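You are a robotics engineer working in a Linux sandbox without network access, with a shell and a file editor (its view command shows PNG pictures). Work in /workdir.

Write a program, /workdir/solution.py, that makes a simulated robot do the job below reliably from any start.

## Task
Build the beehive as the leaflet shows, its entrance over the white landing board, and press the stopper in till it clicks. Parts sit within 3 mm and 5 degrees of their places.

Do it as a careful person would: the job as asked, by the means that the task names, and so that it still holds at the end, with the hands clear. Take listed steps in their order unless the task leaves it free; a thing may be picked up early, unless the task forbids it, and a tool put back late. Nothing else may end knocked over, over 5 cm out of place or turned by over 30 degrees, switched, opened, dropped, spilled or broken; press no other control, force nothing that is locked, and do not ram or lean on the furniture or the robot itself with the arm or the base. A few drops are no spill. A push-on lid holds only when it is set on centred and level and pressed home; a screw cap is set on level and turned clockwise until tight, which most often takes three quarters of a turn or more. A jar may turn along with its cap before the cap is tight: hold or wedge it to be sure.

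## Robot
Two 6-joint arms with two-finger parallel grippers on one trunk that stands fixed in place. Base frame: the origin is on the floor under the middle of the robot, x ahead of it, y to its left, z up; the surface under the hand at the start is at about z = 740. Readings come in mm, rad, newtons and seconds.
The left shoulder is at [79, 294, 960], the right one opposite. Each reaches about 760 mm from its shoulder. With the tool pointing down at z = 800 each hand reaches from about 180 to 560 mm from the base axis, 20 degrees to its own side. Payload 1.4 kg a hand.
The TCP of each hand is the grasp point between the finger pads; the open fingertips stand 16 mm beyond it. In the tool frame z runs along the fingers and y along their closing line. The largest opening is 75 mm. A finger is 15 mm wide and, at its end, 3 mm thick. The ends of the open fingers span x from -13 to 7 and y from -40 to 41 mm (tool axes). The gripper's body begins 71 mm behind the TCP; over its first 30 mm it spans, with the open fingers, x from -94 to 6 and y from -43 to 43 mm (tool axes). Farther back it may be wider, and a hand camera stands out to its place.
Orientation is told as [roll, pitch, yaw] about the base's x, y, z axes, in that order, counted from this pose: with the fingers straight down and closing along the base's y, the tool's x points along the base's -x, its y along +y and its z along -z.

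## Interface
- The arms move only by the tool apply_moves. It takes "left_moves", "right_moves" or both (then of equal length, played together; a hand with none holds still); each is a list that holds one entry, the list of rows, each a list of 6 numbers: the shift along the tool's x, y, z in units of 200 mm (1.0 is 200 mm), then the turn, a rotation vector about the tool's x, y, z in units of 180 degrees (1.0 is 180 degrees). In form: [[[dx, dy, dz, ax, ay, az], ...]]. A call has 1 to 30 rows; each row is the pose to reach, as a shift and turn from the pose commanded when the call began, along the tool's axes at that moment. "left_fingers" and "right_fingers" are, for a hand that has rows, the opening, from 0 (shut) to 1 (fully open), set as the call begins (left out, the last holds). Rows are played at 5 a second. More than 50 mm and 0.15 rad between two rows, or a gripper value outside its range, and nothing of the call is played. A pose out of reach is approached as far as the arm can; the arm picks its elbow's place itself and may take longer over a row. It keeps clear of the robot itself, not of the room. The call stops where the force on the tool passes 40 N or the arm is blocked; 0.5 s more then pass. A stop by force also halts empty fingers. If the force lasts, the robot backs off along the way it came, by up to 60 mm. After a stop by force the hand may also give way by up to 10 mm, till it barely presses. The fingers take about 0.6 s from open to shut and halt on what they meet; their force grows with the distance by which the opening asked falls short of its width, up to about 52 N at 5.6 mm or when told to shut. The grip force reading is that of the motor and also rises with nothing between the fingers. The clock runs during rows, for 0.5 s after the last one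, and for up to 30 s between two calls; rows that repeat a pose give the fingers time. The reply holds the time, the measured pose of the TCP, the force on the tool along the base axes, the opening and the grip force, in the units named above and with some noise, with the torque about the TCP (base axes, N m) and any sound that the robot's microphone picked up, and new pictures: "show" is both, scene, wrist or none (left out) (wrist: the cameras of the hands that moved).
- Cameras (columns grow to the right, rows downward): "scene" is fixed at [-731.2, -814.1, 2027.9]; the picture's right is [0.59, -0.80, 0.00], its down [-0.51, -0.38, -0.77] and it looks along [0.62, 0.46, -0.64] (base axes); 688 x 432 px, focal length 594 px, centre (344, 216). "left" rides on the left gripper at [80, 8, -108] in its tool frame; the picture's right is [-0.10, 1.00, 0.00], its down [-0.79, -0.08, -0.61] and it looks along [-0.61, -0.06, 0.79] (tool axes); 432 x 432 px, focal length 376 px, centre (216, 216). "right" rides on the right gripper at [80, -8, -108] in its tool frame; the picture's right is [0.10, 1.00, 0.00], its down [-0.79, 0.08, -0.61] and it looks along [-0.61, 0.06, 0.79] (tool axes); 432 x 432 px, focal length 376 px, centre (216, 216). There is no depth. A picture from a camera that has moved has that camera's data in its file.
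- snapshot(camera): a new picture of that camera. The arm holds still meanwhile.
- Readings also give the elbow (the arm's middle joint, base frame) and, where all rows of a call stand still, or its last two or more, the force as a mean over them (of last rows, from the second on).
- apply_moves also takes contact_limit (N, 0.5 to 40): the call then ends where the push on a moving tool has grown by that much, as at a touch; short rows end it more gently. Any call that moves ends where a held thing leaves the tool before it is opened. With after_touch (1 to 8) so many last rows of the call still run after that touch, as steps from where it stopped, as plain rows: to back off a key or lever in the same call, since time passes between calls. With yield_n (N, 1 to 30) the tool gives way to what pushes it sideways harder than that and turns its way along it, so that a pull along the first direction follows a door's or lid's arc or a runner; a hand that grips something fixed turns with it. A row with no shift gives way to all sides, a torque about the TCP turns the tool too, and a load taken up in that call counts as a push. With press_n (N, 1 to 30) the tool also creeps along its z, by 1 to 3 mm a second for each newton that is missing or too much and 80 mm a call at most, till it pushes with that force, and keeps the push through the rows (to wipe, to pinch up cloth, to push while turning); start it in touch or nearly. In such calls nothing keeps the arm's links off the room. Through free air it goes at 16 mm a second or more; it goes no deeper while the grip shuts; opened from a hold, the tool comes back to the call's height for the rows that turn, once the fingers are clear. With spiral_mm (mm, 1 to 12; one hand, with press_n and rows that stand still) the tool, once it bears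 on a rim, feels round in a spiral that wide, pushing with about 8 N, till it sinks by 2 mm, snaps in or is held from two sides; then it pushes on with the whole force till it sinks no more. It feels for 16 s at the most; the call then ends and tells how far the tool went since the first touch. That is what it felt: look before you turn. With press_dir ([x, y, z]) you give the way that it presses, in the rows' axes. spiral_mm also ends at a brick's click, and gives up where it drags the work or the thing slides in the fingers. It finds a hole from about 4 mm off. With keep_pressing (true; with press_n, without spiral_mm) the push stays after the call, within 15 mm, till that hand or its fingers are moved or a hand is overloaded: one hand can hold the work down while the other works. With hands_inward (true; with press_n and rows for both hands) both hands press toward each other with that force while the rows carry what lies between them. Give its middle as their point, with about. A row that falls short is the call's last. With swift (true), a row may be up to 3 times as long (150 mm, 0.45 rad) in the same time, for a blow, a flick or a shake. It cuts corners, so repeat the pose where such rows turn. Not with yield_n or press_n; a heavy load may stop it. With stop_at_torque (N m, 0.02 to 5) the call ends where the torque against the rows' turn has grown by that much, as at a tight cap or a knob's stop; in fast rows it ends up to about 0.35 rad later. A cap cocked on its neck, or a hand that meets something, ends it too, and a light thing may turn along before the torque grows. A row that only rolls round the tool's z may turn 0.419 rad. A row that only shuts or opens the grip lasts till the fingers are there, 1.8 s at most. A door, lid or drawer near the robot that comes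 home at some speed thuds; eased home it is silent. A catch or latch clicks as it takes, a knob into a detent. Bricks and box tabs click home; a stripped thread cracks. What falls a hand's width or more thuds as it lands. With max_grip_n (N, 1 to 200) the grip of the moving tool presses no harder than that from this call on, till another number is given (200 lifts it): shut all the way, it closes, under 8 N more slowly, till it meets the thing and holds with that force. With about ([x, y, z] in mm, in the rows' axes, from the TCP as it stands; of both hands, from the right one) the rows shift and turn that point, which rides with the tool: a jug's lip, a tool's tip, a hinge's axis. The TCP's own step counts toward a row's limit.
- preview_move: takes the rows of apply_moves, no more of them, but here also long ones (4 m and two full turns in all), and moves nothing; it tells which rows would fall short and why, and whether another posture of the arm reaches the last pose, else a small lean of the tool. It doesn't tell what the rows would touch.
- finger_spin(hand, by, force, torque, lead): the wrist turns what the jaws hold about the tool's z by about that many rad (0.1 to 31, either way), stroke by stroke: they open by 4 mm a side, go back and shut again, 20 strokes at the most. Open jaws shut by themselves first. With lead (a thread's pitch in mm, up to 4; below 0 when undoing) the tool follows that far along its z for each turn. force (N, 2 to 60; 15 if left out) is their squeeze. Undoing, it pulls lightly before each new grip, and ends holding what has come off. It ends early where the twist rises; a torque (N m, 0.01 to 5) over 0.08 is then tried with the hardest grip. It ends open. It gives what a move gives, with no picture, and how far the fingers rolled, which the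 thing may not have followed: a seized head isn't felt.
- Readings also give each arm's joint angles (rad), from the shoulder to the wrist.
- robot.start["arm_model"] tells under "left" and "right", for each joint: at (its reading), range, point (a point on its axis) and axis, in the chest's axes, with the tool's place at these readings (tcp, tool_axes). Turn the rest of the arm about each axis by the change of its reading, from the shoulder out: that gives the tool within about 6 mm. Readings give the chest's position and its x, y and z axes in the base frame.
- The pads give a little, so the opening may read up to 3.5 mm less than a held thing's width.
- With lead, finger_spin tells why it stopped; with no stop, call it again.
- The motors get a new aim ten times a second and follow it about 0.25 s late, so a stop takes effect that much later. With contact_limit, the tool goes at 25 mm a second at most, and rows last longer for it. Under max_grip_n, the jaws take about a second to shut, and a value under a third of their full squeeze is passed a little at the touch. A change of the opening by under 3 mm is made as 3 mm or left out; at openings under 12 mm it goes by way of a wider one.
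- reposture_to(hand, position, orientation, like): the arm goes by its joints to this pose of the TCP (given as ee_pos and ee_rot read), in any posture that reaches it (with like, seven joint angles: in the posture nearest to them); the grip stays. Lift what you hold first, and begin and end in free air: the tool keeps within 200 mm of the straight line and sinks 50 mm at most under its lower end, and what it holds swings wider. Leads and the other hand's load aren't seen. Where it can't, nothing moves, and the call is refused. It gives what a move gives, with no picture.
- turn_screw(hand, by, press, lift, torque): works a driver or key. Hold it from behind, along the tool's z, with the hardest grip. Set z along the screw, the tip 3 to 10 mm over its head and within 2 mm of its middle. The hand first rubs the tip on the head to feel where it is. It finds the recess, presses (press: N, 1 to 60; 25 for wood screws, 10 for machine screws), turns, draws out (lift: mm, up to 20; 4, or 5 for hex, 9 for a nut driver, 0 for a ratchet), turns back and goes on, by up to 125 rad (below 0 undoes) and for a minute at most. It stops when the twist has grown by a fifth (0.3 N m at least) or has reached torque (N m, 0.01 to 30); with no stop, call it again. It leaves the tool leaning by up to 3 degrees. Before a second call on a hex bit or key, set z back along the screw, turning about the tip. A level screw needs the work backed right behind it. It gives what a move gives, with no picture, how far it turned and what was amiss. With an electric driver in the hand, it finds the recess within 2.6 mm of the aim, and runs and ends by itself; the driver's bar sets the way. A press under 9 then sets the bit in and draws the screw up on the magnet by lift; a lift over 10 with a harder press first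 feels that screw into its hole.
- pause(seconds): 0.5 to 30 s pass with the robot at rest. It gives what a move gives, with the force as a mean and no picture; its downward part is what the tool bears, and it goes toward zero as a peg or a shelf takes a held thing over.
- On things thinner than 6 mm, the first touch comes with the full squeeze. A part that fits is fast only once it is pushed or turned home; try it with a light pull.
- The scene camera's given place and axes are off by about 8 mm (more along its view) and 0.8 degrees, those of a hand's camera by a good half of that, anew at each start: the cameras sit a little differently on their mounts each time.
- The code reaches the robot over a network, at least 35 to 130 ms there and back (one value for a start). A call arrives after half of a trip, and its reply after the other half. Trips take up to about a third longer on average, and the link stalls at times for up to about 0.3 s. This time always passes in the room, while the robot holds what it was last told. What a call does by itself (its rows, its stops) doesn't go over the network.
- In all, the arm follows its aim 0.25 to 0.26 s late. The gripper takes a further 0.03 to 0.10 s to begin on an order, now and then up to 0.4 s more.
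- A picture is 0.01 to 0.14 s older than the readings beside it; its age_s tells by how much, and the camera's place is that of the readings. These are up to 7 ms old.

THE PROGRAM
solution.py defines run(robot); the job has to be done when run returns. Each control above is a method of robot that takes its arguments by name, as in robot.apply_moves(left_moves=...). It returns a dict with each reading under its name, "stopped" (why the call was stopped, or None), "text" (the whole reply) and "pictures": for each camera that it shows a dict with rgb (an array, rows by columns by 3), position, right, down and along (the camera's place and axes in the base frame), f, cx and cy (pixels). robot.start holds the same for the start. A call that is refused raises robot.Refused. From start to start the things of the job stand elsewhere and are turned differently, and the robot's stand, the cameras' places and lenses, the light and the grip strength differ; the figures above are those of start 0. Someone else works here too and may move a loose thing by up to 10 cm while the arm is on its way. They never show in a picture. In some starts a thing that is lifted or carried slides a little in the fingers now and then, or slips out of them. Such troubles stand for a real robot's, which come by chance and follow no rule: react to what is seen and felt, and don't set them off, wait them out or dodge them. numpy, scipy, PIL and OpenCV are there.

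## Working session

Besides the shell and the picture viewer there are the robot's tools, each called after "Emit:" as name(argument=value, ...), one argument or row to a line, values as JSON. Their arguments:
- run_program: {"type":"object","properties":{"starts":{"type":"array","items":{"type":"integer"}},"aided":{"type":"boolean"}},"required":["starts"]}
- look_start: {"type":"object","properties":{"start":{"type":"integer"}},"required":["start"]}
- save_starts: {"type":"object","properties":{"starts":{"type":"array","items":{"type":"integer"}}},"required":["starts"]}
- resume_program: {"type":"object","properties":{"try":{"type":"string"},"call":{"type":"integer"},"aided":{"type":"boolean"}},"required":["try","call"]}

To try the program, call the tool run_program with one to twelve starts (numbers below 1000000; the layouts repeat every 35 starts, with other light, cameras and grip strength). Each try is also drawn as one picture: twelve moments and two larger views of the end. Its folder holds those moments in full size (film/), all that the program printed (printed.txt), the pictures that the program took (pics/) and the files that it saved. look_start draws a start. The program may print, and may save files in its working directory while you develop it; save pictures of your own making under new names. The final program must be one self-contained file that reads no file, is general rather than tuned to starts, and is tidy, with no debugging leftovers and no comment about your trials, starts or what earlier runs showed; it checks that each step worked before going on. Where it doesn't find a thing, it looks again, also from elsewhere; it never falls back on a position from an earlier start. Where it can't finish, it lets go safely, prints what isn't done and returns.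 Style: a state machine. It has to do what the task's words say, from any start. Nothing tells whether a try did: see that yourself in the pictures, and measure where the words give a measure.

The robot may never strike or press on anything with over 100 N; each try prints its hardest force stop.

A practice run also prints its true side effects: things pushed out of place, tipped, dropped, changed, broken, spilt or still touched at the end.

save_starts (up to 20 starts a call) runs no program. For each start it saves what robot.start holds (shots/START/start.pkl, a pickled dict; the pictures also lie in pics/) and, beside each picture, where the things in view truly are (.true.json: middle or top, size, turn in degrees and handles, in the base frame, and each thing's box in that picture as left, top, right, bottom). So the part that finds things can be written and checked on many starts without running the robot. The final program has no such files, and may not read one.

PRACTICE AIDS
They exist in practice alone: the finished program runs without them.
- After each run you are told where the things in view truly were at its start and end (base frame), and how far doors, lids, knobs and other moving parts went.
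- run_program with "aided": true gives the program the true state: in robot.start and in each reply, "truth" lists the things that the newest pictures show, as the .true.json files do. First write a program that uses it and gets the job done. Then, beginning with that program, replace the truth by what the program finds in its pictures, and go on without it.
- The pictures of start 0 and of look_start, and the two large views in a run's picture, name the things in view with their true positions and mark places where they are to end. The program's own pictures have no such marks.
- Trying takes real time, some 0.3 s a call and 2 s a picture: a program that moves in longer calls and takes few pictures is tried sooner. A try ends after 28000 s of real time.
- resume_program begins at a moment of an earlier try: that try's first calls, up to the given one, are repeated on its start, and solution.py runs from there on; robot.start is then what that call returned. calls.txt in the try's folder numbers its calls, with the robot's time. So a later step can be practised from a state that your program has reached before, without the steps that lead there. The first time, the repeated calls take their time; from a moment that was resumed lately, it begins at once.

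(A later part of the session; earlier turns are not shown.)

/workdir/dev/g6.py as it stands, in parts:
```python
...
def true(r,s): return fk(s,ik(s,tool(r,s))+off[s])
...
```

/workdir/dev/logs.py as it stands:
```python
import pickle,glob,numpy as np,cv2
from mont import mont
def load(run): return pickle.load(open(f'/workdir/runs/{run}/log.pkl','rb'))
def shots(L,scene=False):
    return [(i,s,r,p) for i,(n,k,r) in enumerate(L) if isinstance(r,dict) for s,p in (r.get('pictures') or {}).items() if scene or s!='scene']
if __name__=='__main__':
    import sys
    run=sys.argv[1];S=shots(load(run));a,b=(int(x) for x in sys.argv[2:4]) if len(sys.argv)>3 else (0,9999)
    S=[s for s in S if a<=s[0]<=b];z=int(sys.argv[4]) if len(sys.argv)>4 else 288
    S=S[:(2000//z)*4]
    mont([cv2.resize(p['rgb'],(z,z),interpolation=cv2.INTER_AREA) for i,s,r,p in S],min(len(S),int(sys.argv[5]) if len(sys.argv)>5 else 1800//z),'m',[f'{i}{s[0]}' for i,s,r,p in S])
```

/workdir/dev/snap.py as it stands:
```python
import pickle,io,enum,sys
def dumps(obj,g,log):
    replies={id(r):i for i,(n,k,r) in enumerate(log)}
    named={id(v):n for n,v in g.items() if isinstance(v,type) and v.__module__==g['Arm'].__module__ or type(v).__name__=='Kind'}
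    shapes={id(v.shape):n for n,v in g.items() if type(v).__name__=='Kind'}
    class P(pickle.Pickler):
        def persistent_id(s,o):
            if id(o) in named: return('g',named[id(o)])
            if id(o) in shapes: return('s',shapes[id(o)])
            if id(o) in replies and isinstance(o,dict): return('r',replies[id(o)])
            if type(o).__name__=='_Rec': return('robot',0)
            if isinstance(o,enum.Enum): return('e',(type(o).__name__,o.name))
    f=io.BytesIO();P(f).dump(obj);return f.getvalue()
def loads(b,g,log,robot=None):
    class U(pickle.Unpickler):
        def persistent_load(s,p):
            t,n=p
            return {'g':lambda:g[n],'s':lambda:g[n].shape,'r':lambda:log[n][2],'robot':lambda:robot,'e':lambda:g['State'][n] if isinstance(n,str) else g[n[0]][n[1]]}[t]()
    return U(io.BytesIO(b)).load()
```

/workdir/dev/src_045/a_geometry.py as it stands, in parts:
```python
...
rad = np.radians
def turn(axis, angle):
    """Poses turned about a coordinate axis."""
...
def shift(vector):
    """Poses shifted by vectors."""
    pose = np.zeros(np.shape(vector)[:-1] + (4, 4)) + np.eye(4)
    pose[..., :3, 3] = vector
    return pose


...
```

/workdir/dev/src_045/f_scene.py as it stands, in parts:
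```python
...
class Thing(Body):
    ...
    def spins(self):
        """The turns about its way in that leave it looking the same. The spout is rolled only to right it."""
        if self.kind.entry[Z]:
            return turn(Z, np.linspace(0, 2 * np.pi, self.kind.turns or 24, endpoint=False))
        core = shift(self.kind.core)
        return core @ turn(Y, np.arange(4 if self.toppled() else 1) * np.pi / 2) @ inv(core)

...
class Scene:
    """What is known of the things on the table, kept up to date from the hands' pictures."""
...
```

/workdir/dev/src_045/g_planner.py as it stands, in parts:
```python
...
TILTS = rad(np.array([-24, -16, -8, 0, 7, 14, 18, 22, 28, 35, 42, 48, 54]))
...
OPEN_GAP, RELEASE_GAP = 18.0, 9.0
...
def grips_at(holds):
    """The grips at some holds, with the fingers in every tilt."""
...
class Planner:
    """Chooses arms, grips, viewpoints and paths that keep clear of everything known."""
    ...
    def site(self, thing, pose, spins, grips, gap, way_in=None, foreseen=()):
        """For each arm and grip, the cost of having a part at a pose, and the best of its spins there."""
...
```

```bash
cd /workdir; cat dev/src/d_arm.py; cat dev/src/a_geometry.py
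```

```text
# ---------------------------------------------------------------- arms

FULL_OPENING = 75.0
STAND_SAG, STAND_SPREAD = -0.008, [20, 4, 6, 0.006, 0.006, 0]
OFFSET_SPREAD = [0.008, 0.006, 0.008, 0.05, 0.028, 0.035]
FLEX, FLEX_SPREAD = [0, 0.0005, 0.0035, 0.018, 0.04, 0], [0, 0.0008, 0.0015, 0.005, 0.03, 0]
PLAY_SPREAD = [0.0015, 0.0012, 0.001, 0.001, 0.001, 0.002]
DRIFT_SPREAD = [0.0012, 0.001, 0.0015, 0.0025, 0.0025, 0.0025]
STIFFNESS = np.array([80, 80, 80, 10, 10, 10]) * 1e3
FRICTION = np.array([0.005, 0.004, 0.011, 0.010, 0.009, 0.008])
FRICTION_PER_LOAD = np.array([0, 0.001, 0, 0, 0, 0])
SLACK = np.array([0, -0.003, -0.003, -0.001, 0, 0])
SWAY = np.array([1, 1, -1, 1, 1, -1])
ROW_SHIFT, ROW_TURN, MOST_ROWS = 44.0, 0.135, 28


def camera_pose(shot):
    pose = shift(shot["position"])
    pose[:3, :3] = Rotation.from_matrix(np.c_[shot["right"], shot["down"], shot["along"]]).as_matrix()
    return pose


class Arm:
    """One arm: where it truly is, and how to move its soft, sticking joints exactly."""

    def __init__(self, robot, side, belief):
        self.robot, self.side, self.belief = robot, side, belief
        self.hand = 1 if side == "left" else -1
        self.root = shift([60, 300 * self.hand, 960])
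        self.parent = Body(belief, None, self.root @ turn(Y, STAND_SAG), STAND_SPREAD)
        self.errors = np.outer([0, 1, 0, 0], FLEX)
        self.slot = belief.enrol(self, OFFSET_SPREAD + FLEX_SPREAD + PLAY_SPREAD + DRIFT_SPREAD)
        self.motors = None
        self.sense = np.zeros(6)
        self.slack = SLACK.copy()
        self.load = None
        self.clicked = False
        self.read(robot.start)
        self.aim = self.motors.copy()
        self.command = chain(self.root, self.aim)[-1]
        mount = inv(self.command) @ camera_pose(robot.start["pictures"][side])
        self.camera = Body(belief, self, mount, [4, 4, 4.5, 0.007, 0.007, 0.007])
        belief.absorb(WORLD, self, self.command, np.diag([1 / 9, 1 / 36, 1 / 9, 0, 0, 0]), np.zeros(6))

    def read(self, reply):
        """Take the joint angles from a reply, sharpened by its reading of the tool's pose."""
        angle, flip = reply[self.side + "_joint angles"], -self.hand
        motors = np.array([flip * angle[0], angle[1], angle[3] - np.pi / 2, angle[4] - np.pi / 2,
                           -flip * (angle[5] - np.pi / 2), -flip * angle[6]])
        tool = shift(reply[self.side + "_ee_pos"])
        tool[:3, :3] = Rotation.from_euler("xyz", reply[self.side + "_ee_rot"]).as_matrix() @ DOWN[:3, :3]
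        frames = chain(self.root, motors)
        weight = np.array([0.006] * 3 + [1.0] * 3)
        slope = weight[:, None] * adjoint(inv(frames[-1])) @ joint_twists(frames)
        motors += np.linalg.solve(slope.T @ slope + np.eye(6), slope.T @ (weight * as_step(inv(frames[-1]) @ tool)))
        self.reply, self.opening = reply, max(reply[self.side + "_grip_width"], 0.0)
        self.clicked |= any(sound in str(reply.get("heard")) for sound in ("click", "snap"))
        self.arrive(motors)

    def arrive(self, motors):
        if self.motors is not None:
            kept = np.exp(-0.03 - norm(motors - self.motors) / 0.8)
            self.errors[3] *= kept
            self.belief.fade(slice(self.slot.stop - 6, self.slot.stop), kept, DRIFT_SPREAD)
        self.motors = motors
        self.causes = np.array([np.ones(6), self.torques(motors), self.sense, np.ones(6)])
        self.nudge(np.zeros(24))

    def nudge(self, step):
        self.errors += step.reshape(4, 6)
        self.joints = self.motors + (self.errors * self.causes).sum(0)
        self.frames = chain(self.parent.pose, self.joints)
        self.pose = self.frames[-1]

    def twists(self):
        return (joint_twists(self.frames)[:, None] * self.causes).reshape(6, 24)

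    def to_motors(self, joints):
        """The readings at which the joints truly have these angles."""
        offset, flex, play, drift = self.errors
        return joints - offset - flex * self.torques(joints) - play * self.sense - drift

    def solve(self, tool):
        return solve_joints(self.parent.pose, tool)

    def margin(self, joints):
        return np.minimum(joint_margin(joints), joint_margin(joints - self.errors[0]))

    def within_limits(self, joints):
        return np.clip(joints, JOINT_LOW + 0.025 + self.errors[0], JOINT_HIGH - 0.025 + self.errors[0])

    def payload(self):
        if self.load is None:
            return ()
        return ((6, self.load.kind.mass, self.load.shape.middle(self.load.local)),)

    def torques(self, joints):
        return gravity_torques(joints, LINK_MASSES + self.payload())

    def friction(self, motors):
        return FRICTION + FRICTION_PER_LOAD * np.abs(self.torques(motors))

    def lead(self, motors):
        """How far the aims have to lie off for the soft joints to rest at these angles."""
        return self.slack - 1e3 * gravity_torques(motors, self.payload()) / STIFFNESS

    def effort(self, aims):
        """The steps between aims, as shares of the longest row."""
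        poses = chain(self.root, aims)[-1]
        steps = as_step(inv(poses[:-1]) @ poses[1:])
        return np.maximum(norm(steps[:, :3], axis=1) / ROW_SHIFT, norm(steps[:, 3:], axis=1) / ROW_TURN)

    def play(self, aims, opening=None, show=False, **options):
        """Send joint aims, one row each. Tells whether they were played to the end."""
        corners = np.vstack([self.aim, aims])
        pieces = np.ceil(self.effort(corners) - 0.07).clip(1).astype(int)
        poses = chain(self.root, np.vstack([np.linspace(a, b, count + 1)[1:]
                                            for a, b, count in zip(corners, corners[1:], pieces)]))[-1]
        if opening is not None:
            options[self.side + "_fingers"] = float(np.clip(opening / FULL_OPENING, 0, 1))
        while len(poses):
            rows = as_step(inv(self.command) @ poses[:MOST_ROWS]) / np.repeat([200, np.pi], 3)
            count = int(np.argmax(np.r_[norm(rows[:, 3:], axis=1) > 0.8, True]))
            options[self.side + "_moves"] = [rows[:count].tolist()]
            try:
                self.read(self.robot.apply_moves(show="wrist" if show and count == len(poses) else "none", **options))
            except self.robot.Refused:
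                self.aim = solve_joints(self.root, self.command)
                return False
            self.command, poses = poses[count - 1], poses[count:]
            if self.reply["stopped"] or "out of reach" in self.reply["text"]:
                self.resume()
                return False
        self.aim = aims[-1]
        return True

    def resume(self):
        """After a call that was cut short, the command lies about where the arm stands."""
        self.aim, self.sense, self.slack = self.motors.copy(), np.zeros(6), SLACK.copy()
        self.command = chain(self.root, self.aim)[-1]

    def follow(self, path, pace=1.0, **options):
        """Move along a close-spaced path of true joint angles, leading each joint by its friction."""
        motors = self.to_motors(np.asarray(path))
        senses = []
        for step in np.diff(motors, axis=0, prepend=[self.motors]):
            self.sense = np.clip(self.sense + step / 0.003, -1, 1)
            senses.append(self.sense)
        aims = np.vstack([self.aim, motors + self.lead(motors) + self.friction(motors) * senses])
        clock = np.r_[0, np.cumsum(self.effort(aims) / pace + 1e-6)]
        speed = np.minimum(np.arange(1, int(clock[-1]) + 3) / 2, 1)
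        speed = np.minimum(speed, speed[::-1])
        times = np.cumsum(speed) / speed.sum() * clock[-1]
        return self.play(np.array([np.interp(times, clock, aim) for aim in aims.T]).T, **options)

    def give(self, joints, force):
        """How far the aims have to lie off for the fingertips to push with a force."""
        frames = chain(self.root, joints)
        twists = joint_twists(frames)
        return force @ (twists[:3] + np.cross(twists[3:].T, (frames[-1] @ shift(PAD))[:3, 3]).T) / STIFFNESS

    def sway(self, path, strengths, pushes=np.zeros(3), **options):
        """Follow a short path, pushing with given forces, each joint rocked so that none sticks."""
        motors = self.to_motors(np.asarray(path))
        motors = motors + self.give(self.joints, pushes)
        rocking = np.outer(np.asarray(strengths) * (-1) ** np.arange(len(strengths)), SWAY) * self.friction(motors)
        self.sense = np.zeros(6)
        return self.play(motors + self.lead(motors) + rocking, **options)

    def settle(self, joints, **options):
        """Come to rest exactly at true joint angles close by."""
        done = self.sway([joints] * 9, [2.0, 2.0, 1.7, 1.5, 1.3, 1.1, 0.9, 0.6, 0], **options)
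        if done:
            miss = np.clip(self.to_motors(joints) - self.motors, -0.025, 0.025)
            self.slack += 0.8 * miss - 0.55 * np.clip(miss, -0.6 * FRICTION, 0.6 * FRICTION)
        return done

    def rest(self):
        """Aim where the arm stands, so that a stop of the other arm leaves its command as it is."""
        self.play([self.motors])

    def set_fingers(self, opening, **options):
        return self.play([self.aim] * 5, opening=opening, **options)


"""Builds the beehive of the leaflet with two arms and their hand cameras.

Every part is found by its colour and measured by fitting its edges. One Kalman filter
holds the parts' poses together with the errors of the arms and of the camera mounts.
A state machine fetches the parts in the leaflet's order, lines each one up by sight,
sets it in and checks it. Lengths are in mm, angles in rad, poses are 4 x 4 matrices.
"""
import collections
import enum
import functools
import itertools
from dataclasses import dataclass

import cv2
import numpy as np
from scipy.linalg import block_diag
from scipy.spatial.transform import Rotation

# ---------------------------------------------------------------- geometry

X, Y, Z = 0, 1, 2
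TABLE = 740.0
WORK_AREA = np.array([[130.0, -600.0], [900.0, 820.0]])
inv = np.linalg.inv
norm = np.linalg.norm
rad = np.radians


def turn(axis, angle):
    """Poses turned about a coordinate axis."""
    i, j = (axis + 1) % 3, (axis + 2) % 3
    pose = np.zeros(np.shape(angle) + (4, 4)) + np.eye(4)
    pose[..., i, i] = pose[..., j, j] = np.cos(angle)
    pose[..., j, i] = np.sin(angle)
    pose[..., i, j] = -np.sin(angle)
    return pose


def shift(vector):
    """Poses shifted by vectors."""
    pose = np.zeros(np.shape(vector)[:-1] + (4, 4)) + np.eye(4)
    pose[..., :3, 3] = vector
    return pose


def lift(height):
    return shift([0, 0, height])


def as_pose(step):
    """The pose of a shift and a rotation vector."""
    pose = shift(step[:3])
    pose[:3, :3] = Rotation.from_rotvec(step[3:]).as_matrix()
    return pose


def as_step(pose):
    """The shift and rotation vector of poses."""
    return np.concatenate([pose[..., :3, 3], Rotation.from_matrix(pose[..., :3, :3]).as_rotvec()], -1)


def carry(pose, points):
    """Points moved by poses."""
    return points @ np.swapaxes(pose[..., :3, :3], -1, -2) + pose[..., None, :3, 3]


def adjoint(pose):
    """Takes small steps in a pose's own axes to steps in the base frame."""
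    axes, place = pose[:3, :3], pose[:3, 3]
    return np.block([[axes, np.cross(place, axes.T).T], [np.zeros((3, 3)), axes]])


def unit(vectors):
    return vectors / (norm(vectors, axis=-1, keepdims=True) + 1e-12)


def heading(pose):
    return np.arctan2(pose[1, 0], pose[0, 0])


def lean(pose):
    return np.arccos(np.clip(pose[2, 2], -1, 1))


def in_work_area(points):
    return np.all((points[..., :2] > WORK_AREA[0]) & (points[..., :2] < WORK_AREA[1]), axis=-1)


def cuboid(low, high):
    return np.array(list(itertools.product(*zip(low, high))), float)


# ---------------------------------------------------------------- kinematics

DOWN = turn(Y, np.pi)
JOINT_AXES = (Z, Y, Y, Y, X, Z)
LINKS = np.array([[20, 0, 0], [0, 0, 264], [245, 0, 60], [0, 0, -74], [0, 0, 0], [-44, 0, -166.3]])
LINK_MASSES = ((1, 1.5, (0, 0, 132)), (2, 1.0, (125, 0, 55)), (3, 0.45, (0, 0, -55)),
               (4, 0.4, (0, 0, 0)), (5, 0.7, (-5, 0, -80)))
UPPER_ARM, FOREARM = norm(LINKS[1]), norm(LINKS[2])
ELBOW_STRAIGHT = np.arctan2(60, 245) - np.pi / 2
JOINT_LOW = np.array([-2.0, -1.2, -1.12, -3.1, -1.53, -2.05])
JOINT_HIGH = np.array([2.0, 2.05, 1.48, -0.04, 1.53, 2.05])


def tool_pose(place, bearing, tilt):
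    """The tool with its fingers tilted from straight down toward a bearing."""
    return shift(place) @ turn(Z, bearing) @ turn(Y, -tilt) @ DOWN


def chain(root, joints):
    """The frames of the six joints and, last, of the tool."""
    pose, frames = root, []
    for j, axis in enumerate(JOINT_AXES):
        frames.append(pose @ turn(axis, joints[..., j]))
        pose = frames[-1] @ shift(LINKS[j])
    return frames + [pose @ DOWN]


def joint_twists(frames):
    """How each joint moves the tool, as steps in the base frame."""
    axes = np.array([frame[:3, axis] for frame, axis in zip(frames, JOINT_AXES)])
    points = np.array([frame[:3, 3] for frame in frames[:6]])
    return np.c_[np.cross(points, axes), axes].T


def gravity_torques(joints, masses):
    """The joints' torques from masses, each given by its frame in the chain, its kg and its centre."""
    frames = chain(np.eye(4), joints)
    torques = np.zeros(joints.shape)
    for link, mass, centre in masses:
        place = frames[link] @ np.r_[centre, 1]
        for j in range(1, min(link + 1, 6)):
            lever, axis = place - frames[j][..., 3], frames[j][..., JOINT_AXES[j]]
            torques[..., j] += 9.81e-3 * mass * (lever[..., X] * axis[..., Y] - lever[..., Y] * axis[..., X])
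    return torques


def to_polar(joints):
    """Joint angles as swing, the wrist's radius and height, pitch, yaw and roll."""
    polar = np.array(joints, float)
    upper, fore = joints[..., 1], joints[..., 1] + joints[..., 2] - ELBOW_STRAIGHT
    polar[..., 1] = UPPER_ARM * np.sin(upper) + FOREARM * np.sin(fore)
    polar[..., 2] = UPPER_ARM * np.cos(upper) + FOREARM * np.cos(fore)
    polar[..., 3] = joints[..., 1:4].sum(-1)
    return polar


def from_polar(polar):
    """The reverse of to_polar; out of reach, the arm comes out straight."""
    joints = np.array(polar, float)
    span = np.hypot(polar[..., 1], polar[..., 2])
    bend = np.arccos(np.clip((span ** 2 - UPPER_ARM ** 2 - FOREARM ** 2) / (2 * UPPER_ARM * FOREARM), -1, 1))
    joints[..., 1] = (np.arctan2(polar[..., 1], polar[..., 2])
                      - np.arctan2(FOREARM * np.sin(bend), UPPER_ARM + FOREARM * np.cos(bend)))
    joints[..., 2] = bend + ELBOW_STRAIGHT
    joints[..., 3] = polar[..., 3] - joints[..., 1] - joints[..., 2]
    return joints


def solve_joints(root, tool):
    """The joint angles that put the tool at these poses."""
    flange = inv(root) @ tool @ DOWN @ shift(-LINKS[5])
    wrist = flange[..., :3, 3]
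    swing = np.arctan2(wrist[..., Y], wrist[..., X])
    rest = turn(Z, -swing) @ flange
    pitch = np.arctan2(rest[..., 0, 2], rest[..., 2, 2])
    return from_polar(np.stack([
        swing,
        np.hypot(wrist[..., X], wrist[..., Y]) - LINKS[0, X] - LINKS[3, Z] * np.sin(pitch),
        wrist[..., Z] - LINKS[3, Z] * np.cos(pitch),
        pitch,
        np.arcsin(np.clip(-rest[..., 1, 2], -1, 1)),
        np.arctan2(rest[..., 1, 0], rest[..., 1, 1])], -1))


def joint_margin(joints):
    """How far the joints are from their nearest limit."""
    return np.minimum(joints - JOINT_LOW, JOINT_HIGH - joints).min(-1)
```

View /workdir/runs/045_start123/film.png

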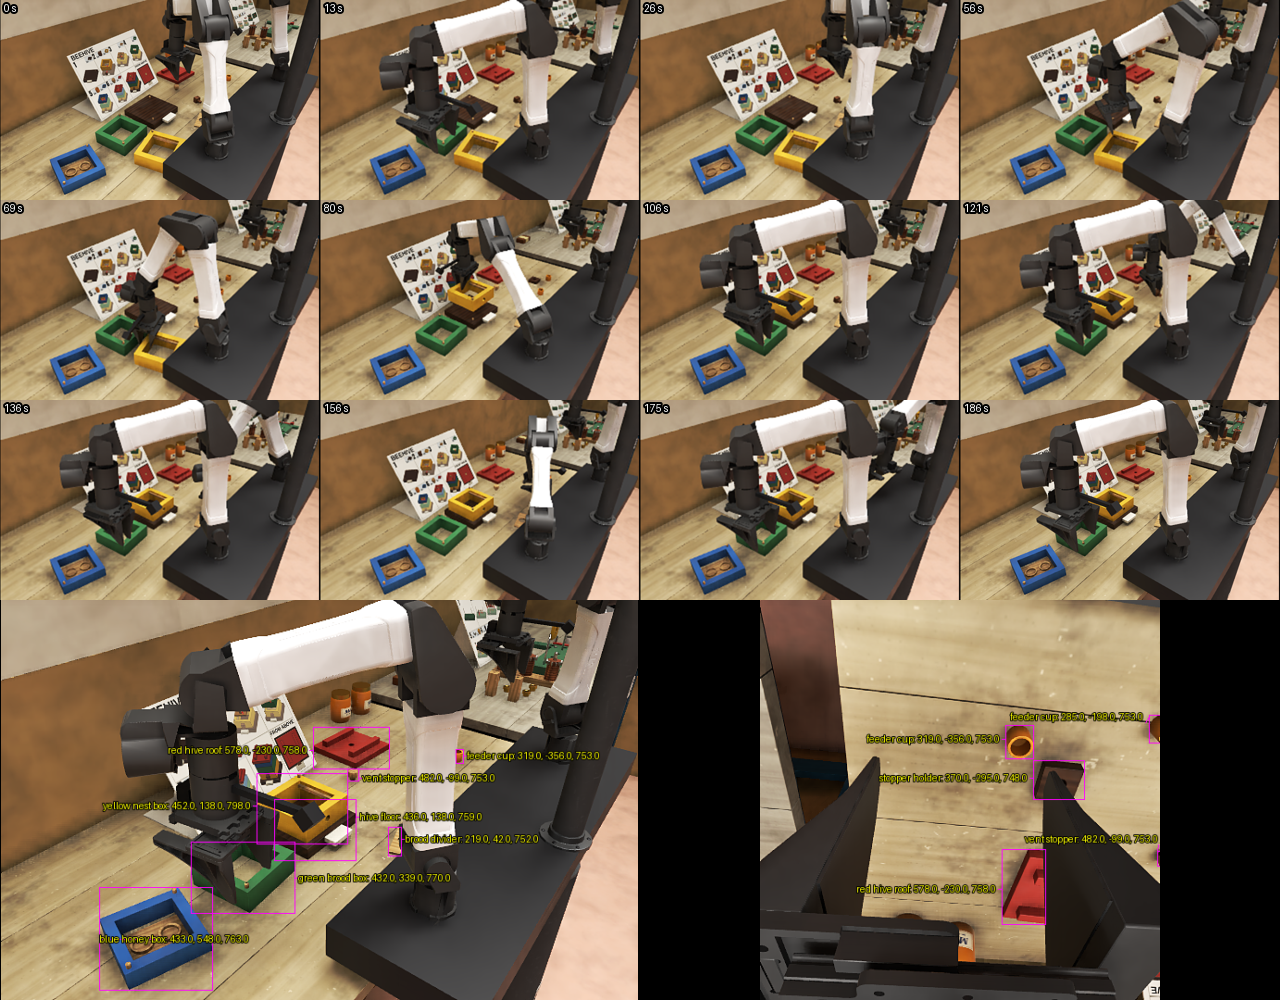

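```bash
cd /workdir/dev; cat > t_near.py <<'EOF'
from env import *
import env,time,io,contextlib
env.DEBUG=0
class R: pass
L=load('011_start1');r=R();r.start=L[0][2]
sc=Scene(r);pl=Planner(sc)
if len(sys.argv)>2: env.TILTS=rad(np.array(eval(sys.argv[2])))
name=sys.argv[1]
th=next(t for t in sc.things if name in t.kind.name);th.known=True
for y in (-400,-300,-200,-100,0):
    print('y',y)
    for x in range(150,261,10):
        row=[]
        for yaw in range(0,360//max(th.kind.turns,1) if th.kind.turns else 1,30):
            th.local=shift([x,y,740])@turn(Z,rad(yaw))
            g=grips_at(th.kind.holds)
            c,_=pl.site(th,th.pose,th.spins(),g,OPEN_GAP)
            k=np.unravel_index(c.argmin(),c.shape)
            row.append('%s%3d/%-3.0f'%('LR'[k[0]],round(np.degrees(env.TILTS[k[1]%len(env.TILTS)])),c.min()) if np.isfinite(c.min()) else '   -    ')
        print('  x',x,' '.join(row))
EOF
time python3 t_near.py spout; time python3 t_near.py cup
```

```text
y -400
  x 150    -        -        -        -        -        -        -        -        -        -        -        -    
  x 160    -        -        -        -        -        -        -        -        -        -        -        -    
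  x 170    -        -        -     R -8/9      -        -        -        -        -        -        -        -    
  x 180    -        -        -     R-24/0      -        -        -        -        -        -        -        -    
  x 190 R-16/3      -     R-24/1   R-24/0   R-16/0      -     R-16/3      -        -        -        -        -    
  x 200 R-24/1   R-24/1   R-16/0   R-16/0   R-16/0   R-24/1   R-24/1   R-16/1      -     R-16/2      -     R-16/3  
  x 210 R-16/1   R-16/0   R-16/0   R-16/0   R-16/0   R-16/0   R-16/1   R-16/1   R-24/0   R-24/0   R-16/0   R-16/1  
  x 220 R  7/0   R-16/0   R-16/0   R-16/0   R-16/0   R  0/0   R  7/0   R-16/0   R-16/0   R-16/0   R-16/0   R-16/0  
  x 230 R  0/0   R -8/0   R-16/0   R-16/0   R-16/0   R  0/0   R  0/0   R-16/0   R-16/0   R-16/0   R-16/0   R  0/0  
  x 240 R  0/0   R  0/0   R -8/0   R -8/0   R -8/0   R  0/0   R  0/0   R -8/0   R-16/0   R-16/0   R-16/0   R  0/0  
  x 250 R  0/0   R  0/0   R -8/0   R -8/0   R -8/0   R  0/0   R  0/0   R  0/0   R-16/0   R-16/0   R-16/0   R  0/0  
  x 260 R  0/0   R  0/0   R  0/0   R  0/0   R  0/0   R  0/0   R  0/0   R  0/0   R -8/0   R -8/0   R -8/0   R  0/0  
y -300
  x 150    -        -        -        -        -        -        -        -        -        -        -        -    
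  x 160    -        -        -        -        -        -        -        -        -        -        -        -    
  x 170    -        -        -        -        -        -        -        -        -        -        -        -    
  x 180    -        -        -     R-24/0      -        -        -        -        -        -        -        -    
  x 190 R-24/3      -     R-24/1   R-24/0   R-24/1      -     R-24/3      -        -        -        -        -    
  x 200 R-24/1   R-24/1   R-16/0   R-16/0   R-16/0   R-24/1   R-24/1   R-24/8      -     R-24/2      -     R-24/8  
  x 210 R-16/1   R-16/0   R-16/0   R-16/0   R-16/0   R-16/0   R-16/1   R-16/1   R-24/0   R-24/0   R-24/0   R-16/1  
  x 220 R  0/1   R-16/0   R-16/0   R-16/0   R-16/0   R-16/0   R  0/1   R-16/0   R-16/0   R-16/0   R-16/0   R-16/0  
  x 230 R  0/0   R -8/0   R-16/0   R-16/0   R-16/0   R -8/0   R  0/0   R-16/0   R-16/0   R-16/0   R-16/0   R-16/0  
  x 240 R  0/0   R  0/0   R -8/0   R -8/0   R -8/0   R  0/0   R  0/0   R -8/0   R-16/0   R-16/0   R-16/0   R -8/0  
  x 250 R  0/0   R  0/0   R -8/0   R -8/0   R -8/0   R  0/0   R  0/0   R  0/0   R-16/0   R-16/0   R-16/0   R  0/0  
  x 260 R  0/0   R  0/0   R  0/0   R  0/0   R  0/0   R  0/0   R  0/0   R  0/0   R -8/0   R -8/0   R -8/0   R  0/0  
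y -200
  x 150    -        -        -        -        -        -        -        -        -        -        -        -    
  x 160    -        -        -        -        -        -        -        -        -        -        -        -    
  x 170    -        -        -     R -8/10     -        -        -        -        -        -        -        -    
  x 180    -        -        -     R-24/0   L 54/9      -        -        -        -        -        -        -    
  x 190 R-16/3      -     R-24/1   R-24/0   R-16/0      -     R-16/3      -        -        -        -        -    
  x 200 R-24/1   R-24/1   R-16/0   R-16/0   R-16/0   R-24/1   R-24/1   R-16/2      -     R-16/2      -     R-16/3  
  x 210 R-16/1   R-16/0   R-16/0   R-16/0   R-16/0   R-16/0   R-16/1   R-16/1   R-24/0   R-24/0   R-16/0   R-16/1  
  x 220 R  7/1   R-16/0   R-16/0   R-16/0   R-16/0   R-16/0   R  7/1   R-16/0   R-16/0   R-16/0   R-16/0   R-16/0  
  x 230 R  0/0   R -8/0   R-16/0   R-16/0   R-16/0   R -8/0   R  0/0   R-16/0   R-16/0   R-16/0   R-16/0   R-16/0  
  x 240 R  0/0   R  0/0   R -8/0   R -8/0   R -8/0   R  0/0   R  0/0   R -8/0   R-16/0   R-16/0   R-16/0   R -8/0  
  x 250 R  0/0   R  0/0   R -8/0   R -8/0   R -8/0   R  0/0   R  0/0   R  0/0   R-16/0   R-16/0   R-16/0   R  0/0  
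  x 260 R  0/0   R  0/0   R  0/0   R  0/0   R  0/0   R  0/0   R  0/0   R  0/0   R -8/0   R -8/0   R -8/0   R  0/0  
y -100
  x 150    -        -        -        -        -        -        -        -        -        -        -        -    
  x 160    -        -        -        -        -        -        -        -        -        -        -        -    
  x 170    -        -        -        -        -        -        -        -        -        -        -        -    
  x 180    -        -        -     R-24/0   L 54/9      -        -        -        -        -        -        -    
  x 190 R-16/3      -     R-24/1   R-24/0   R-16/0      -     R-16/3      -        -        -        -        -    
  x 200 R-24/1   R-24/1   R-16/0   R-16/0   R-16/0   R-24/1   R-24/1   R-16/2      -     R-16/2      -     R-24/2  
  x 210 R-16/1   R-16/0   R-16/0   R-16/0   R-16/0   R-16/0   R-16/1   R-16/1   R-24/0   R-24/0   R-16/0   R-16/1  
  x 220 R  7/1   R -8/0   R-16/0   R-16/0   R-16/0   R-16/0   L  7/1   R-16/0   R-16/0   R-16/0   R-16/0   R-16/0  
  x 230 L  0/0   R -8/0   R-16/0   R-16/0   R-16/0   R -8/0   L  0/0   L -8/0   R-16/0   R-16/0   R-16/0   R-16/0  
  x 240 L  0/0   L  0/0   R -8/0   R -8/0   R -8/0   R  0/0   L  0/0   R -8/0   R-16/0   R-16/0   R-16/0   R -8/0  
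  x 250 L  0/0   L  0/0   R -8/0   R -8/0   R -8/0   R  0/0   L  0/0   L  0/0   R-16/0   R-16/0   R-16/0   R  0/0  
  x 260 L  0/0   L  0/0   L  0/0   R  0/0   R  0/0   R  0/0   L  0/0   L  0/0   R -8/0   R -8/0   R -8/0   R  0/0  
y 0
  x 150    -        -        -        -        -        -        -        -        -        -        -        -    
  x 160    -        -        -        -        -        -        -        -        -        -        -        -    
  x 170    -        -        -     L -8/10     -        -        -        -        -        -        -        -    
  x 180    -        -        -     R-24/0      -        -        -        -        -        -        -        -    
  x 190 R-16/3      -     L-16/0   L-24/0   R-16/0      -     L-16/3      -        -        -        -        -    
  x 200 R-24/1   R-24/1   L-16/0   L-16/0   R-16/0   L-24/1   L-24/1   R-16/2      -     L-16/2      -     L-16/2  
  x 210 R-16/1   L-16/0   L-16/0   L-16/0   R-16/0   R-16/0   L-16/1   R-16/1   L-16/0   L-24/0   R-16/0   L-16/1  
  x 220 L  7/1   L -8/0   L-16/0   L-16/0   R-16/0   R -8/0   L  7/1   L-16/0   L-16/0   L-16/0   R-16/0   R-16/0  
  x 230 L  0/0   L -8/0   L-16/0   L-16/0   R-16/0   R -8/0   R  0/0   L-16/0   L-16/0   L-16/0   R-16/0   R-16/0  
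  x 240 L  0/0   L  0/0   L -8/0   L -8/0   R -8/0   R  0/0   R  0/0   L -8/0   L-16/0   L-16/0   R-16/0   R -8/0  
  x 250 L  0/0   L  0/0   L -8/0   L -8/0   R -8/0   R  0/0   R  0/0   L  0/0   L-16/0   L-16/0   R-16/0   R  0/0  
  x 260 L  0/0   L  0/0   L  0/0   L  0/0   R  0/0   R  0/0   R  0/0   L  0/0   L -8/0   L -8/0   R -8/0   R  0/0  
y -400
  x 150    -    
  x 160    -    
  x 170    -    
  x 180    -    
  x 190 R -8/2  
  x 200 R-16/0  
  x 210 R -8/0  
  x 220 R -8/0  
  x 230 R  0/0  
  x 240 R  0/0  
  x 250 R  0/0  
  x 260 R  0/0  
y -300
  x 150    -    
  x 160    -    
  x 170    -    
  x 180    -    
  x 190 R-24/2  
  x 200 R-24/0  
  x 210 R -8/0  
  x 220 R -8/0  
  x 230 R -8/0  
  x 240 R  0/0  
  x 250 R  0/0  
  x 260 R  0/0  
y -200
  x 150    -    
  x 160    -    
  x 170    -    
  x 180    -    
  x 190 R -8/2  
  x 200 R-16/0  
  x 210 R -8/0  
  x 220 R -8/0  
  x 230 R  0/0  
  x 240 R  0/0  
  x 250 R  0/0  
  x 260 R  0/0  
y -100
  x 150    -    
  x 160    -    
  x 170    -    
  x 180    -    
  x 190 R -8/2  
  x 200 R-16/0  
  x 210 R -8/0  
  x 220 R -8/0  
  x 230 L  0/0  
  x 240 L  0/0  
  x 250 L  0/0  
  x 260 R  0/0  
y 0
  x 150    -    
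  x 160    -    
  x 170    -    
  x 180    -    
  x 190 L -8/2  
  x 200 L-16/0  
  x 210 L -8/0  
  x 220 L -8/0  
  x 230 R  0/0  
  x 240 L  0/0  
  x 250 R  0/0  
  x 260 R  0/0  
real	0m25.454s
user	0m24.103s
sys	0m1.441s

real	0m8.630s
user	0m14.762s
sys	0m0.991s
```

```bash
cd /workdir/dev; cat harness.py; cat ed.py; cat ../mk.sh; python3 - <<'EOF'
import glob,json,collections
m=collections.defaultdict(list)
for s in range(35):
    seen=set()
    for f in glob.glob(f'/workdir/shots/{s}/pics/*.true.json'):
        j=json.load(open(f));j=j if isinstance(j,list) else j['things']
        for t in j:
            k=(t['name'],round(t['centre'][0]),round(t['centre'][1]))
            if k not in seen: seen.add(k);m[t['name']].append((k[1],k[2],s))
for n,v in m.items(): print(n,sorted(v)[:9])
EOF
```

```text
# ---------------------------------------------------------------- DEV HARNESS
import pickle as _pk, time as _tm, traceback as _tb, sys as _sys, os as _os, glob as _gl
_sys.path.insert(0, '/workdir/dev')
import snap as _snap
np.set_printoptions(precision=1, suppress=True, linewidth=200)
D6 = np.array([1, 1, 1, 57.3, 57.3, 57.3])
KN = [k.name for k, _, _ in ASSEMBLY] + ["hive floor"]
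class _Rec:
    def __init__(s, robot):
        s.r = robot; s.start = robot.start; s.Refused = robot.Refused; s.log = [('start', {}, robot.start)]; s.truth = {}; s._note(robot.start); s.snaps = {}; s.b = None
    def _note(s, r):
        got = {}
        for t in r.get('truth') or []: got.setdefault(t['name'], []).append(t)
        b = getattr(s, 'b', None) if 'b' in s.__dict__ else None
        for n, ts in got.items():
            s.__dict__.setdefault('ever', {}).setdefault(n, [])
            for t in ts:
                if b is not None and s.ever[n] and n in KN and min([norm(np.subtract(t['centre'], u)) for u in s.ever[n]] + [999]) > 4 and not any(a.load and a.load.kind.name == n for a in b.scene.arms) and not any(u.kind.name == n for u in b.scene.hive()[1:]) and not (b.leg and b.leg.base and b.part.kind.name == n and norm(b.leg.goal()[:2, 3] - t['centre'][:2]) < 8):
                    print('   ELSEWHERE call', len(s.log) - 1, n, t['centre'], t['yaw'], t['tilt'], 'was', s.ever[n][-1:])
                if not s.ever[n] or min(norm(np.subtract(t['centre'], u)) for u in s.ever[n]) > 1: s.ever[n].append(t['centre'])
        s.truth.update(got); s.fresh = got; s.clock = r.get('clock')
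    def __getattr__(s, n):
        def f(**k):
            try: r = getattr(s.r, n)(**k)
            except s.Refused as e:
                s.log.append((n, k, str(e))); print('   REFUSED', e); raise
            s.log.append((n, k, r)); s._note(r)
            t = [l for l in r['text'].split('\n') if ('of reach' in l or not l.startswith(('left', 'right', 'chest', 'clock'))) and l.strip()]
            t = [l.replace('hand out of reach, approached as far as the arm can', 'OOR').replace('the commanded pose is now the measured one', '')[:130] for l in t if not l.startswith('stops so far')]
            if t: print('   NOTE call', len(s.log) - 1, *t)
            return r
        return f
View.__getstate__ = lambda s: {k: (np.packbits(v) if k == 'blocked' else v) for k, v in s.__dict__.items() if k not in ('rgb', 'tint', 'grain')}
View.__setstate__ = lambda s, d: s.__dict__.update(d, blocked=np.unpackbits(d['blocked']).reshape(432, 432) > 0)
_observe = Scene.observe
def _obs(self, arm, *a, **k):
    if REC.b is not None: REC.snaps['look', len(REC.log) - 1] = _snap.dumps((REC.b, arm, a), globals(), REC.log)
    return _observe(self, arm, *a, **k)
Scene.observe = _obs
def _resume(robot):
    if not robot.start['clock']: return None
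    for d in open('/workdir/dev/resume.txt').read().split():
        d = '/workdir/runs/' + d; log = _pk.load(open(d + '/log.pkl', 'rb')); snaps = _pk.load(open(d + '/snaps.pkl', 'rb'))
        c = [(abs(log[i][2]['clock'] - robot.start['clock']) + sum(norm(np.subtract(log[i][2][s + '_ee_pos'], robot.start[s + '_ee_pos'])) for s in ('left', 'right')), i) for k, i in snaps if k == 'state']
        e, i = min(c)
        if e < 12:
            print('resumed', d, i, round(e, 1)); REC.log[:] = log[:i + 1]
            for n, k, r in REC.log: isinstance(r, dict) and REC._note(r)
            return _snap.loads(snaps['state', i], globals(), REC.log, REC)
    raise Exception('no snapshot')
def run(robot):
    global REC
    REC = _Rec(robot); out = _sys.stdout; _sys.stdout = open('out.txt', 'w', buffering=1); t = _tm.time()
    try:
        got = _resume(robot)
        if got: got[0].run(got[1])
        else: Builder(REC).run()
    except Exception: _tb.print_exc(file=_sys.stdout)
    print('real', round(_tm.time() - t), 'cpu', round(_tm.process_time()), 'sim', REC.clock, 'calls', len(REC.log), 'pics', sum(len(r.get('pictures') or {}) for n, k, r in REC.log if isinstance(r, dict)))
    _sys.stdout = out; _pk.dump(REC.log, open('log.pkl', 'wb')); _pk.dump(REC.snaps, open('snaps.pkl', 'wb'))
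    print(''.join(open('out.txt').readlines()[-2:])[-200:])

DEBUG = 1
def TRACE(b, state):
    REC.b = b; i = len(REC.log) - 1
    if ('state', i) not in REC.snaps: REC.snaps['state', i] = _snap.dumps((b, state), globals(), REC.log)
    print('%s #%d t=%.0f %s' % (state.name, i, REC.clock, b.part.kind.name if b.part and state.name == 'APPROACH' else ''))
    if len(REC.log) > 900: raise Exception('too long')
def TRUTH(b):
    try:
        ts = REC.fresh.get(b.part.kind.name); base = REC.truth[b.leg.base.kind.name][0]
        t = min(ts, key=lambda t: norm(np.subtract(t['centre'], b.part.pose[:3, 3])))
        def P(t): return shift(np.r_[t['centre'][:2], t['centre'][2] - t['size'][2] / 2]) @ turn(Z, rad(t['yaw'])) @ shift([0, {'hive floor': 15, 'entrance spout': 1}.get(t['name'], 0), 0])
        Pb = P(base); Pb = min((Pb @ turn(Z, k * np.pi) for k in (0, 1)), key=lambda p: norm(p[:3, :3] - b.leg.base.pose[:3, :3]))
        return '| true %s yaw %d tilt %s' % ((inv(b.leg.place) @ inv(Pb) @ P(t))[:3, 3].round(1), (t['yaw'] - base['yaw'] + 90) % 180 - 90, t.get('tilt'))
    except Exception as e: return ''
_TRACE = TRACE
def TRACE(b, state):
    _TRACE(b, state)
    stop = open('/workdir/dev/stop.txt').read().split()
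    if stop and state.name == stop[0] and len(REC.log) > int(stop[1]): raise SystemExit_()
class SystemExit_(Exception): pass

_carry = Builder.carry
def _carry2(self):
    want = open('/workdir/dev/inject.txt').read().split(); done = self.__dict__.setdefault('injected', set()); key = self.part.kind.name.split()[-1]
    if self.part.kind in (NEST, BROOD, HONEY): key = self.part.kind.colour
    rng = np.random.default_rng(int(abs(REC.start['left_ee_pos'][0] * 10 + REC.start['right_ee_pos'][1] * 1000)) + len(done))
    if key in want and key not in done:
        done.add(key); arm = self.leg.arm
        path = self.planner.path(arm, arm.solve(lift(30) @ self.tool_for(self.depth() + 8)), arm.opening)[0]
        self.retire(self.scene.other(arm))
        n = int(np.clip(rng.uniform(0, 11), 1, len(path) - 5))
        arm.follow(path[:n], 0.7); z = self.part.pose[:3, 3]
        arm.follow(path[n:n + 3], 0.7, opening=self.leg.width + 8); arm.set_fingers(0)
        print('INJECT drop', key, z)
        return State.LOST
    if 'move' + key in want and 'move' + key not in done and self.leg.base is not WORLD:
        done.add('move' + key); a = rng.uniform(0, 6.28); d = rng.uniform(40, 95) * np.array([np.cos(a), np.sin(a), 0])
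        f = self.scene.floor; f.local = shift(d) @ f.local @ turn(Z, rng.uniform(-0.1, 0.1))
        print('INJECT move', key, d)
    return _carry(self)
Builder.carry = _carry2

_check = Builder.check
def _check2(self):
    want = open('/workdir/dev/inject.txt').read().split(); done = self.__dict__.setdefault('injected', set())
    for key, state in (('square', State.SQUARE), ('press', State.PRESS)):
        if key in want and key not in done and self.part.kind is SPOUT:
            done.add(key); print('INJECT', key, self.misplacement(self.leg.goal()) * D6, TRUTH(self)); return state
    nxt = _check(self)
    if 'short' in want and self.part.kind is SPOUT and self.part.seated: raise SystemExit_()
    return nxt
Builder.check = _check2
_insert = Builder.insert
def _insert2(self):
    want = open('/workdir/dev/inject.txt').read().split(); done = self.__dict__.setdefault('injected', set())
    if 'half' in want and 'half' not in done and self.part.kind is SPOUT and self.leg.base is not WORLD:
        self.ease(SPOUT.depth - 3, 1.5)
        if self.shortfall() < 15:
            done.add('half')
            if self.shortfall() > 7: self.ease(7, 0.5)
            print('INJECT half', self.misplacement(self.leg.goal()) * D6, TRUTH(self)); return State.RELEASE
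    return _insert(self)
Builder.insert = _insert2
def sub(f,a,b,n=1):
    f='/workdir/dev/src/'+f+'.py';s=open(f).read();assert s.count(a)>=1,(f,a);open(f,'w').write(s.replace(a,b) if n==0 else s.replace(a,b,n))
def between(f,a,b,new):
    f='/workdir/dev/src/'+f+'.py';s=open(f).read();i=s.index(a);j=s.index(b,i) if b else len(s);open(f,'w').write(s[:i]+new+s[j:])
#!/bin/sh
cd /workdir; cat dev/src/*.py dev/harness.py > solution.py; python3 -c "import ast;ast.parse(open('solution.py').read())" && wc -l solution.py
hive floor [(276, 97, 28), (308, 175, 8), (336, 106, 4), (339, 110, 2), (340, 67, 23), (340, 120, 16), (345, 114, 20), (352, 67, 32), (359, 60, 7)]
yellow nest box [(229, 426, 17), (231, 260, 7), (232, 322, 11), (242, 315, 16), (244, 272, 33), (249, 419, 0), (250, 312, 4), (255, 324, 18), (267, 363, 1)]
entrance spout [(223, -250, 11), (233, -233, 28), (254, -137, 32), (256, -285, 9), (269, 21, 14), (293, -2, 16), (296, -283, 6), (302, -170, 24), (304, -436, 4)]
brood divider [(212, -126, 17), (212, -82, 0), (219, 42, 18), (222, -80, 11), (225, -306, 7), (242, -95, 33), (243, -217, 16), (253, -133, 4), (261, 105, 12)]
green brood box [(432, 339, 18), (442, 288, 7), (452, 323, 17), (452, 347, 11), (454, 319, 4), (463, 265, 33), (463, 347, 29), (465, 270, 19), (468, 378, 0)]
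blue honey box [(265, 581, 11), (327, 523, 19), (330, 492, 32), (337, 557, 27), (343, 541, 4), (365, 622, 30), (371, 542, 28), (390, 578, 16), (402, 652, 34)]
feeder cup [(194, -185, 33), (203, -88, 16), (220, -136, 19), (236, -128, 3), (249, 71, 21), (252, -336, 17), (259, -171, 23), (285, -198, 18), (300, -403, 11)]
red hive roof [(406, -101, 0), (443, -163, 19), (450, -147, 33), (452, -126, 11), (452, -76, 4), (456, -80, 17), (474, -135, 7), (483, -65, 12), (488, -160, 13)]
vent stopper [(244, -92, 12), (251, -259, 0), (282, -266, 33), (309, -257, 30), (317, -167, 17), (321, -401, 7), (321, -353, 3), (337, -85, 2), (344, -237, 1)]
stopper holder [(370, -345, 7), (370, -345, 19), (370, -345, 33), (370, -295, 4), (370, -295, 11), (370, -295, 16), (370, -295, 17), (370, -295, 18), (370, -245, 0)]
leaflet [(669, 108, 0), (670, 81, 19), (677, 92, 17), (682, 139, 7), (683, 114, 18), (683, 148, 4), (684, 162, 11), (698, 108, 16), (709, 100, 14)]
mill post [(355, -815, 0), (435, -815, 0)]
```

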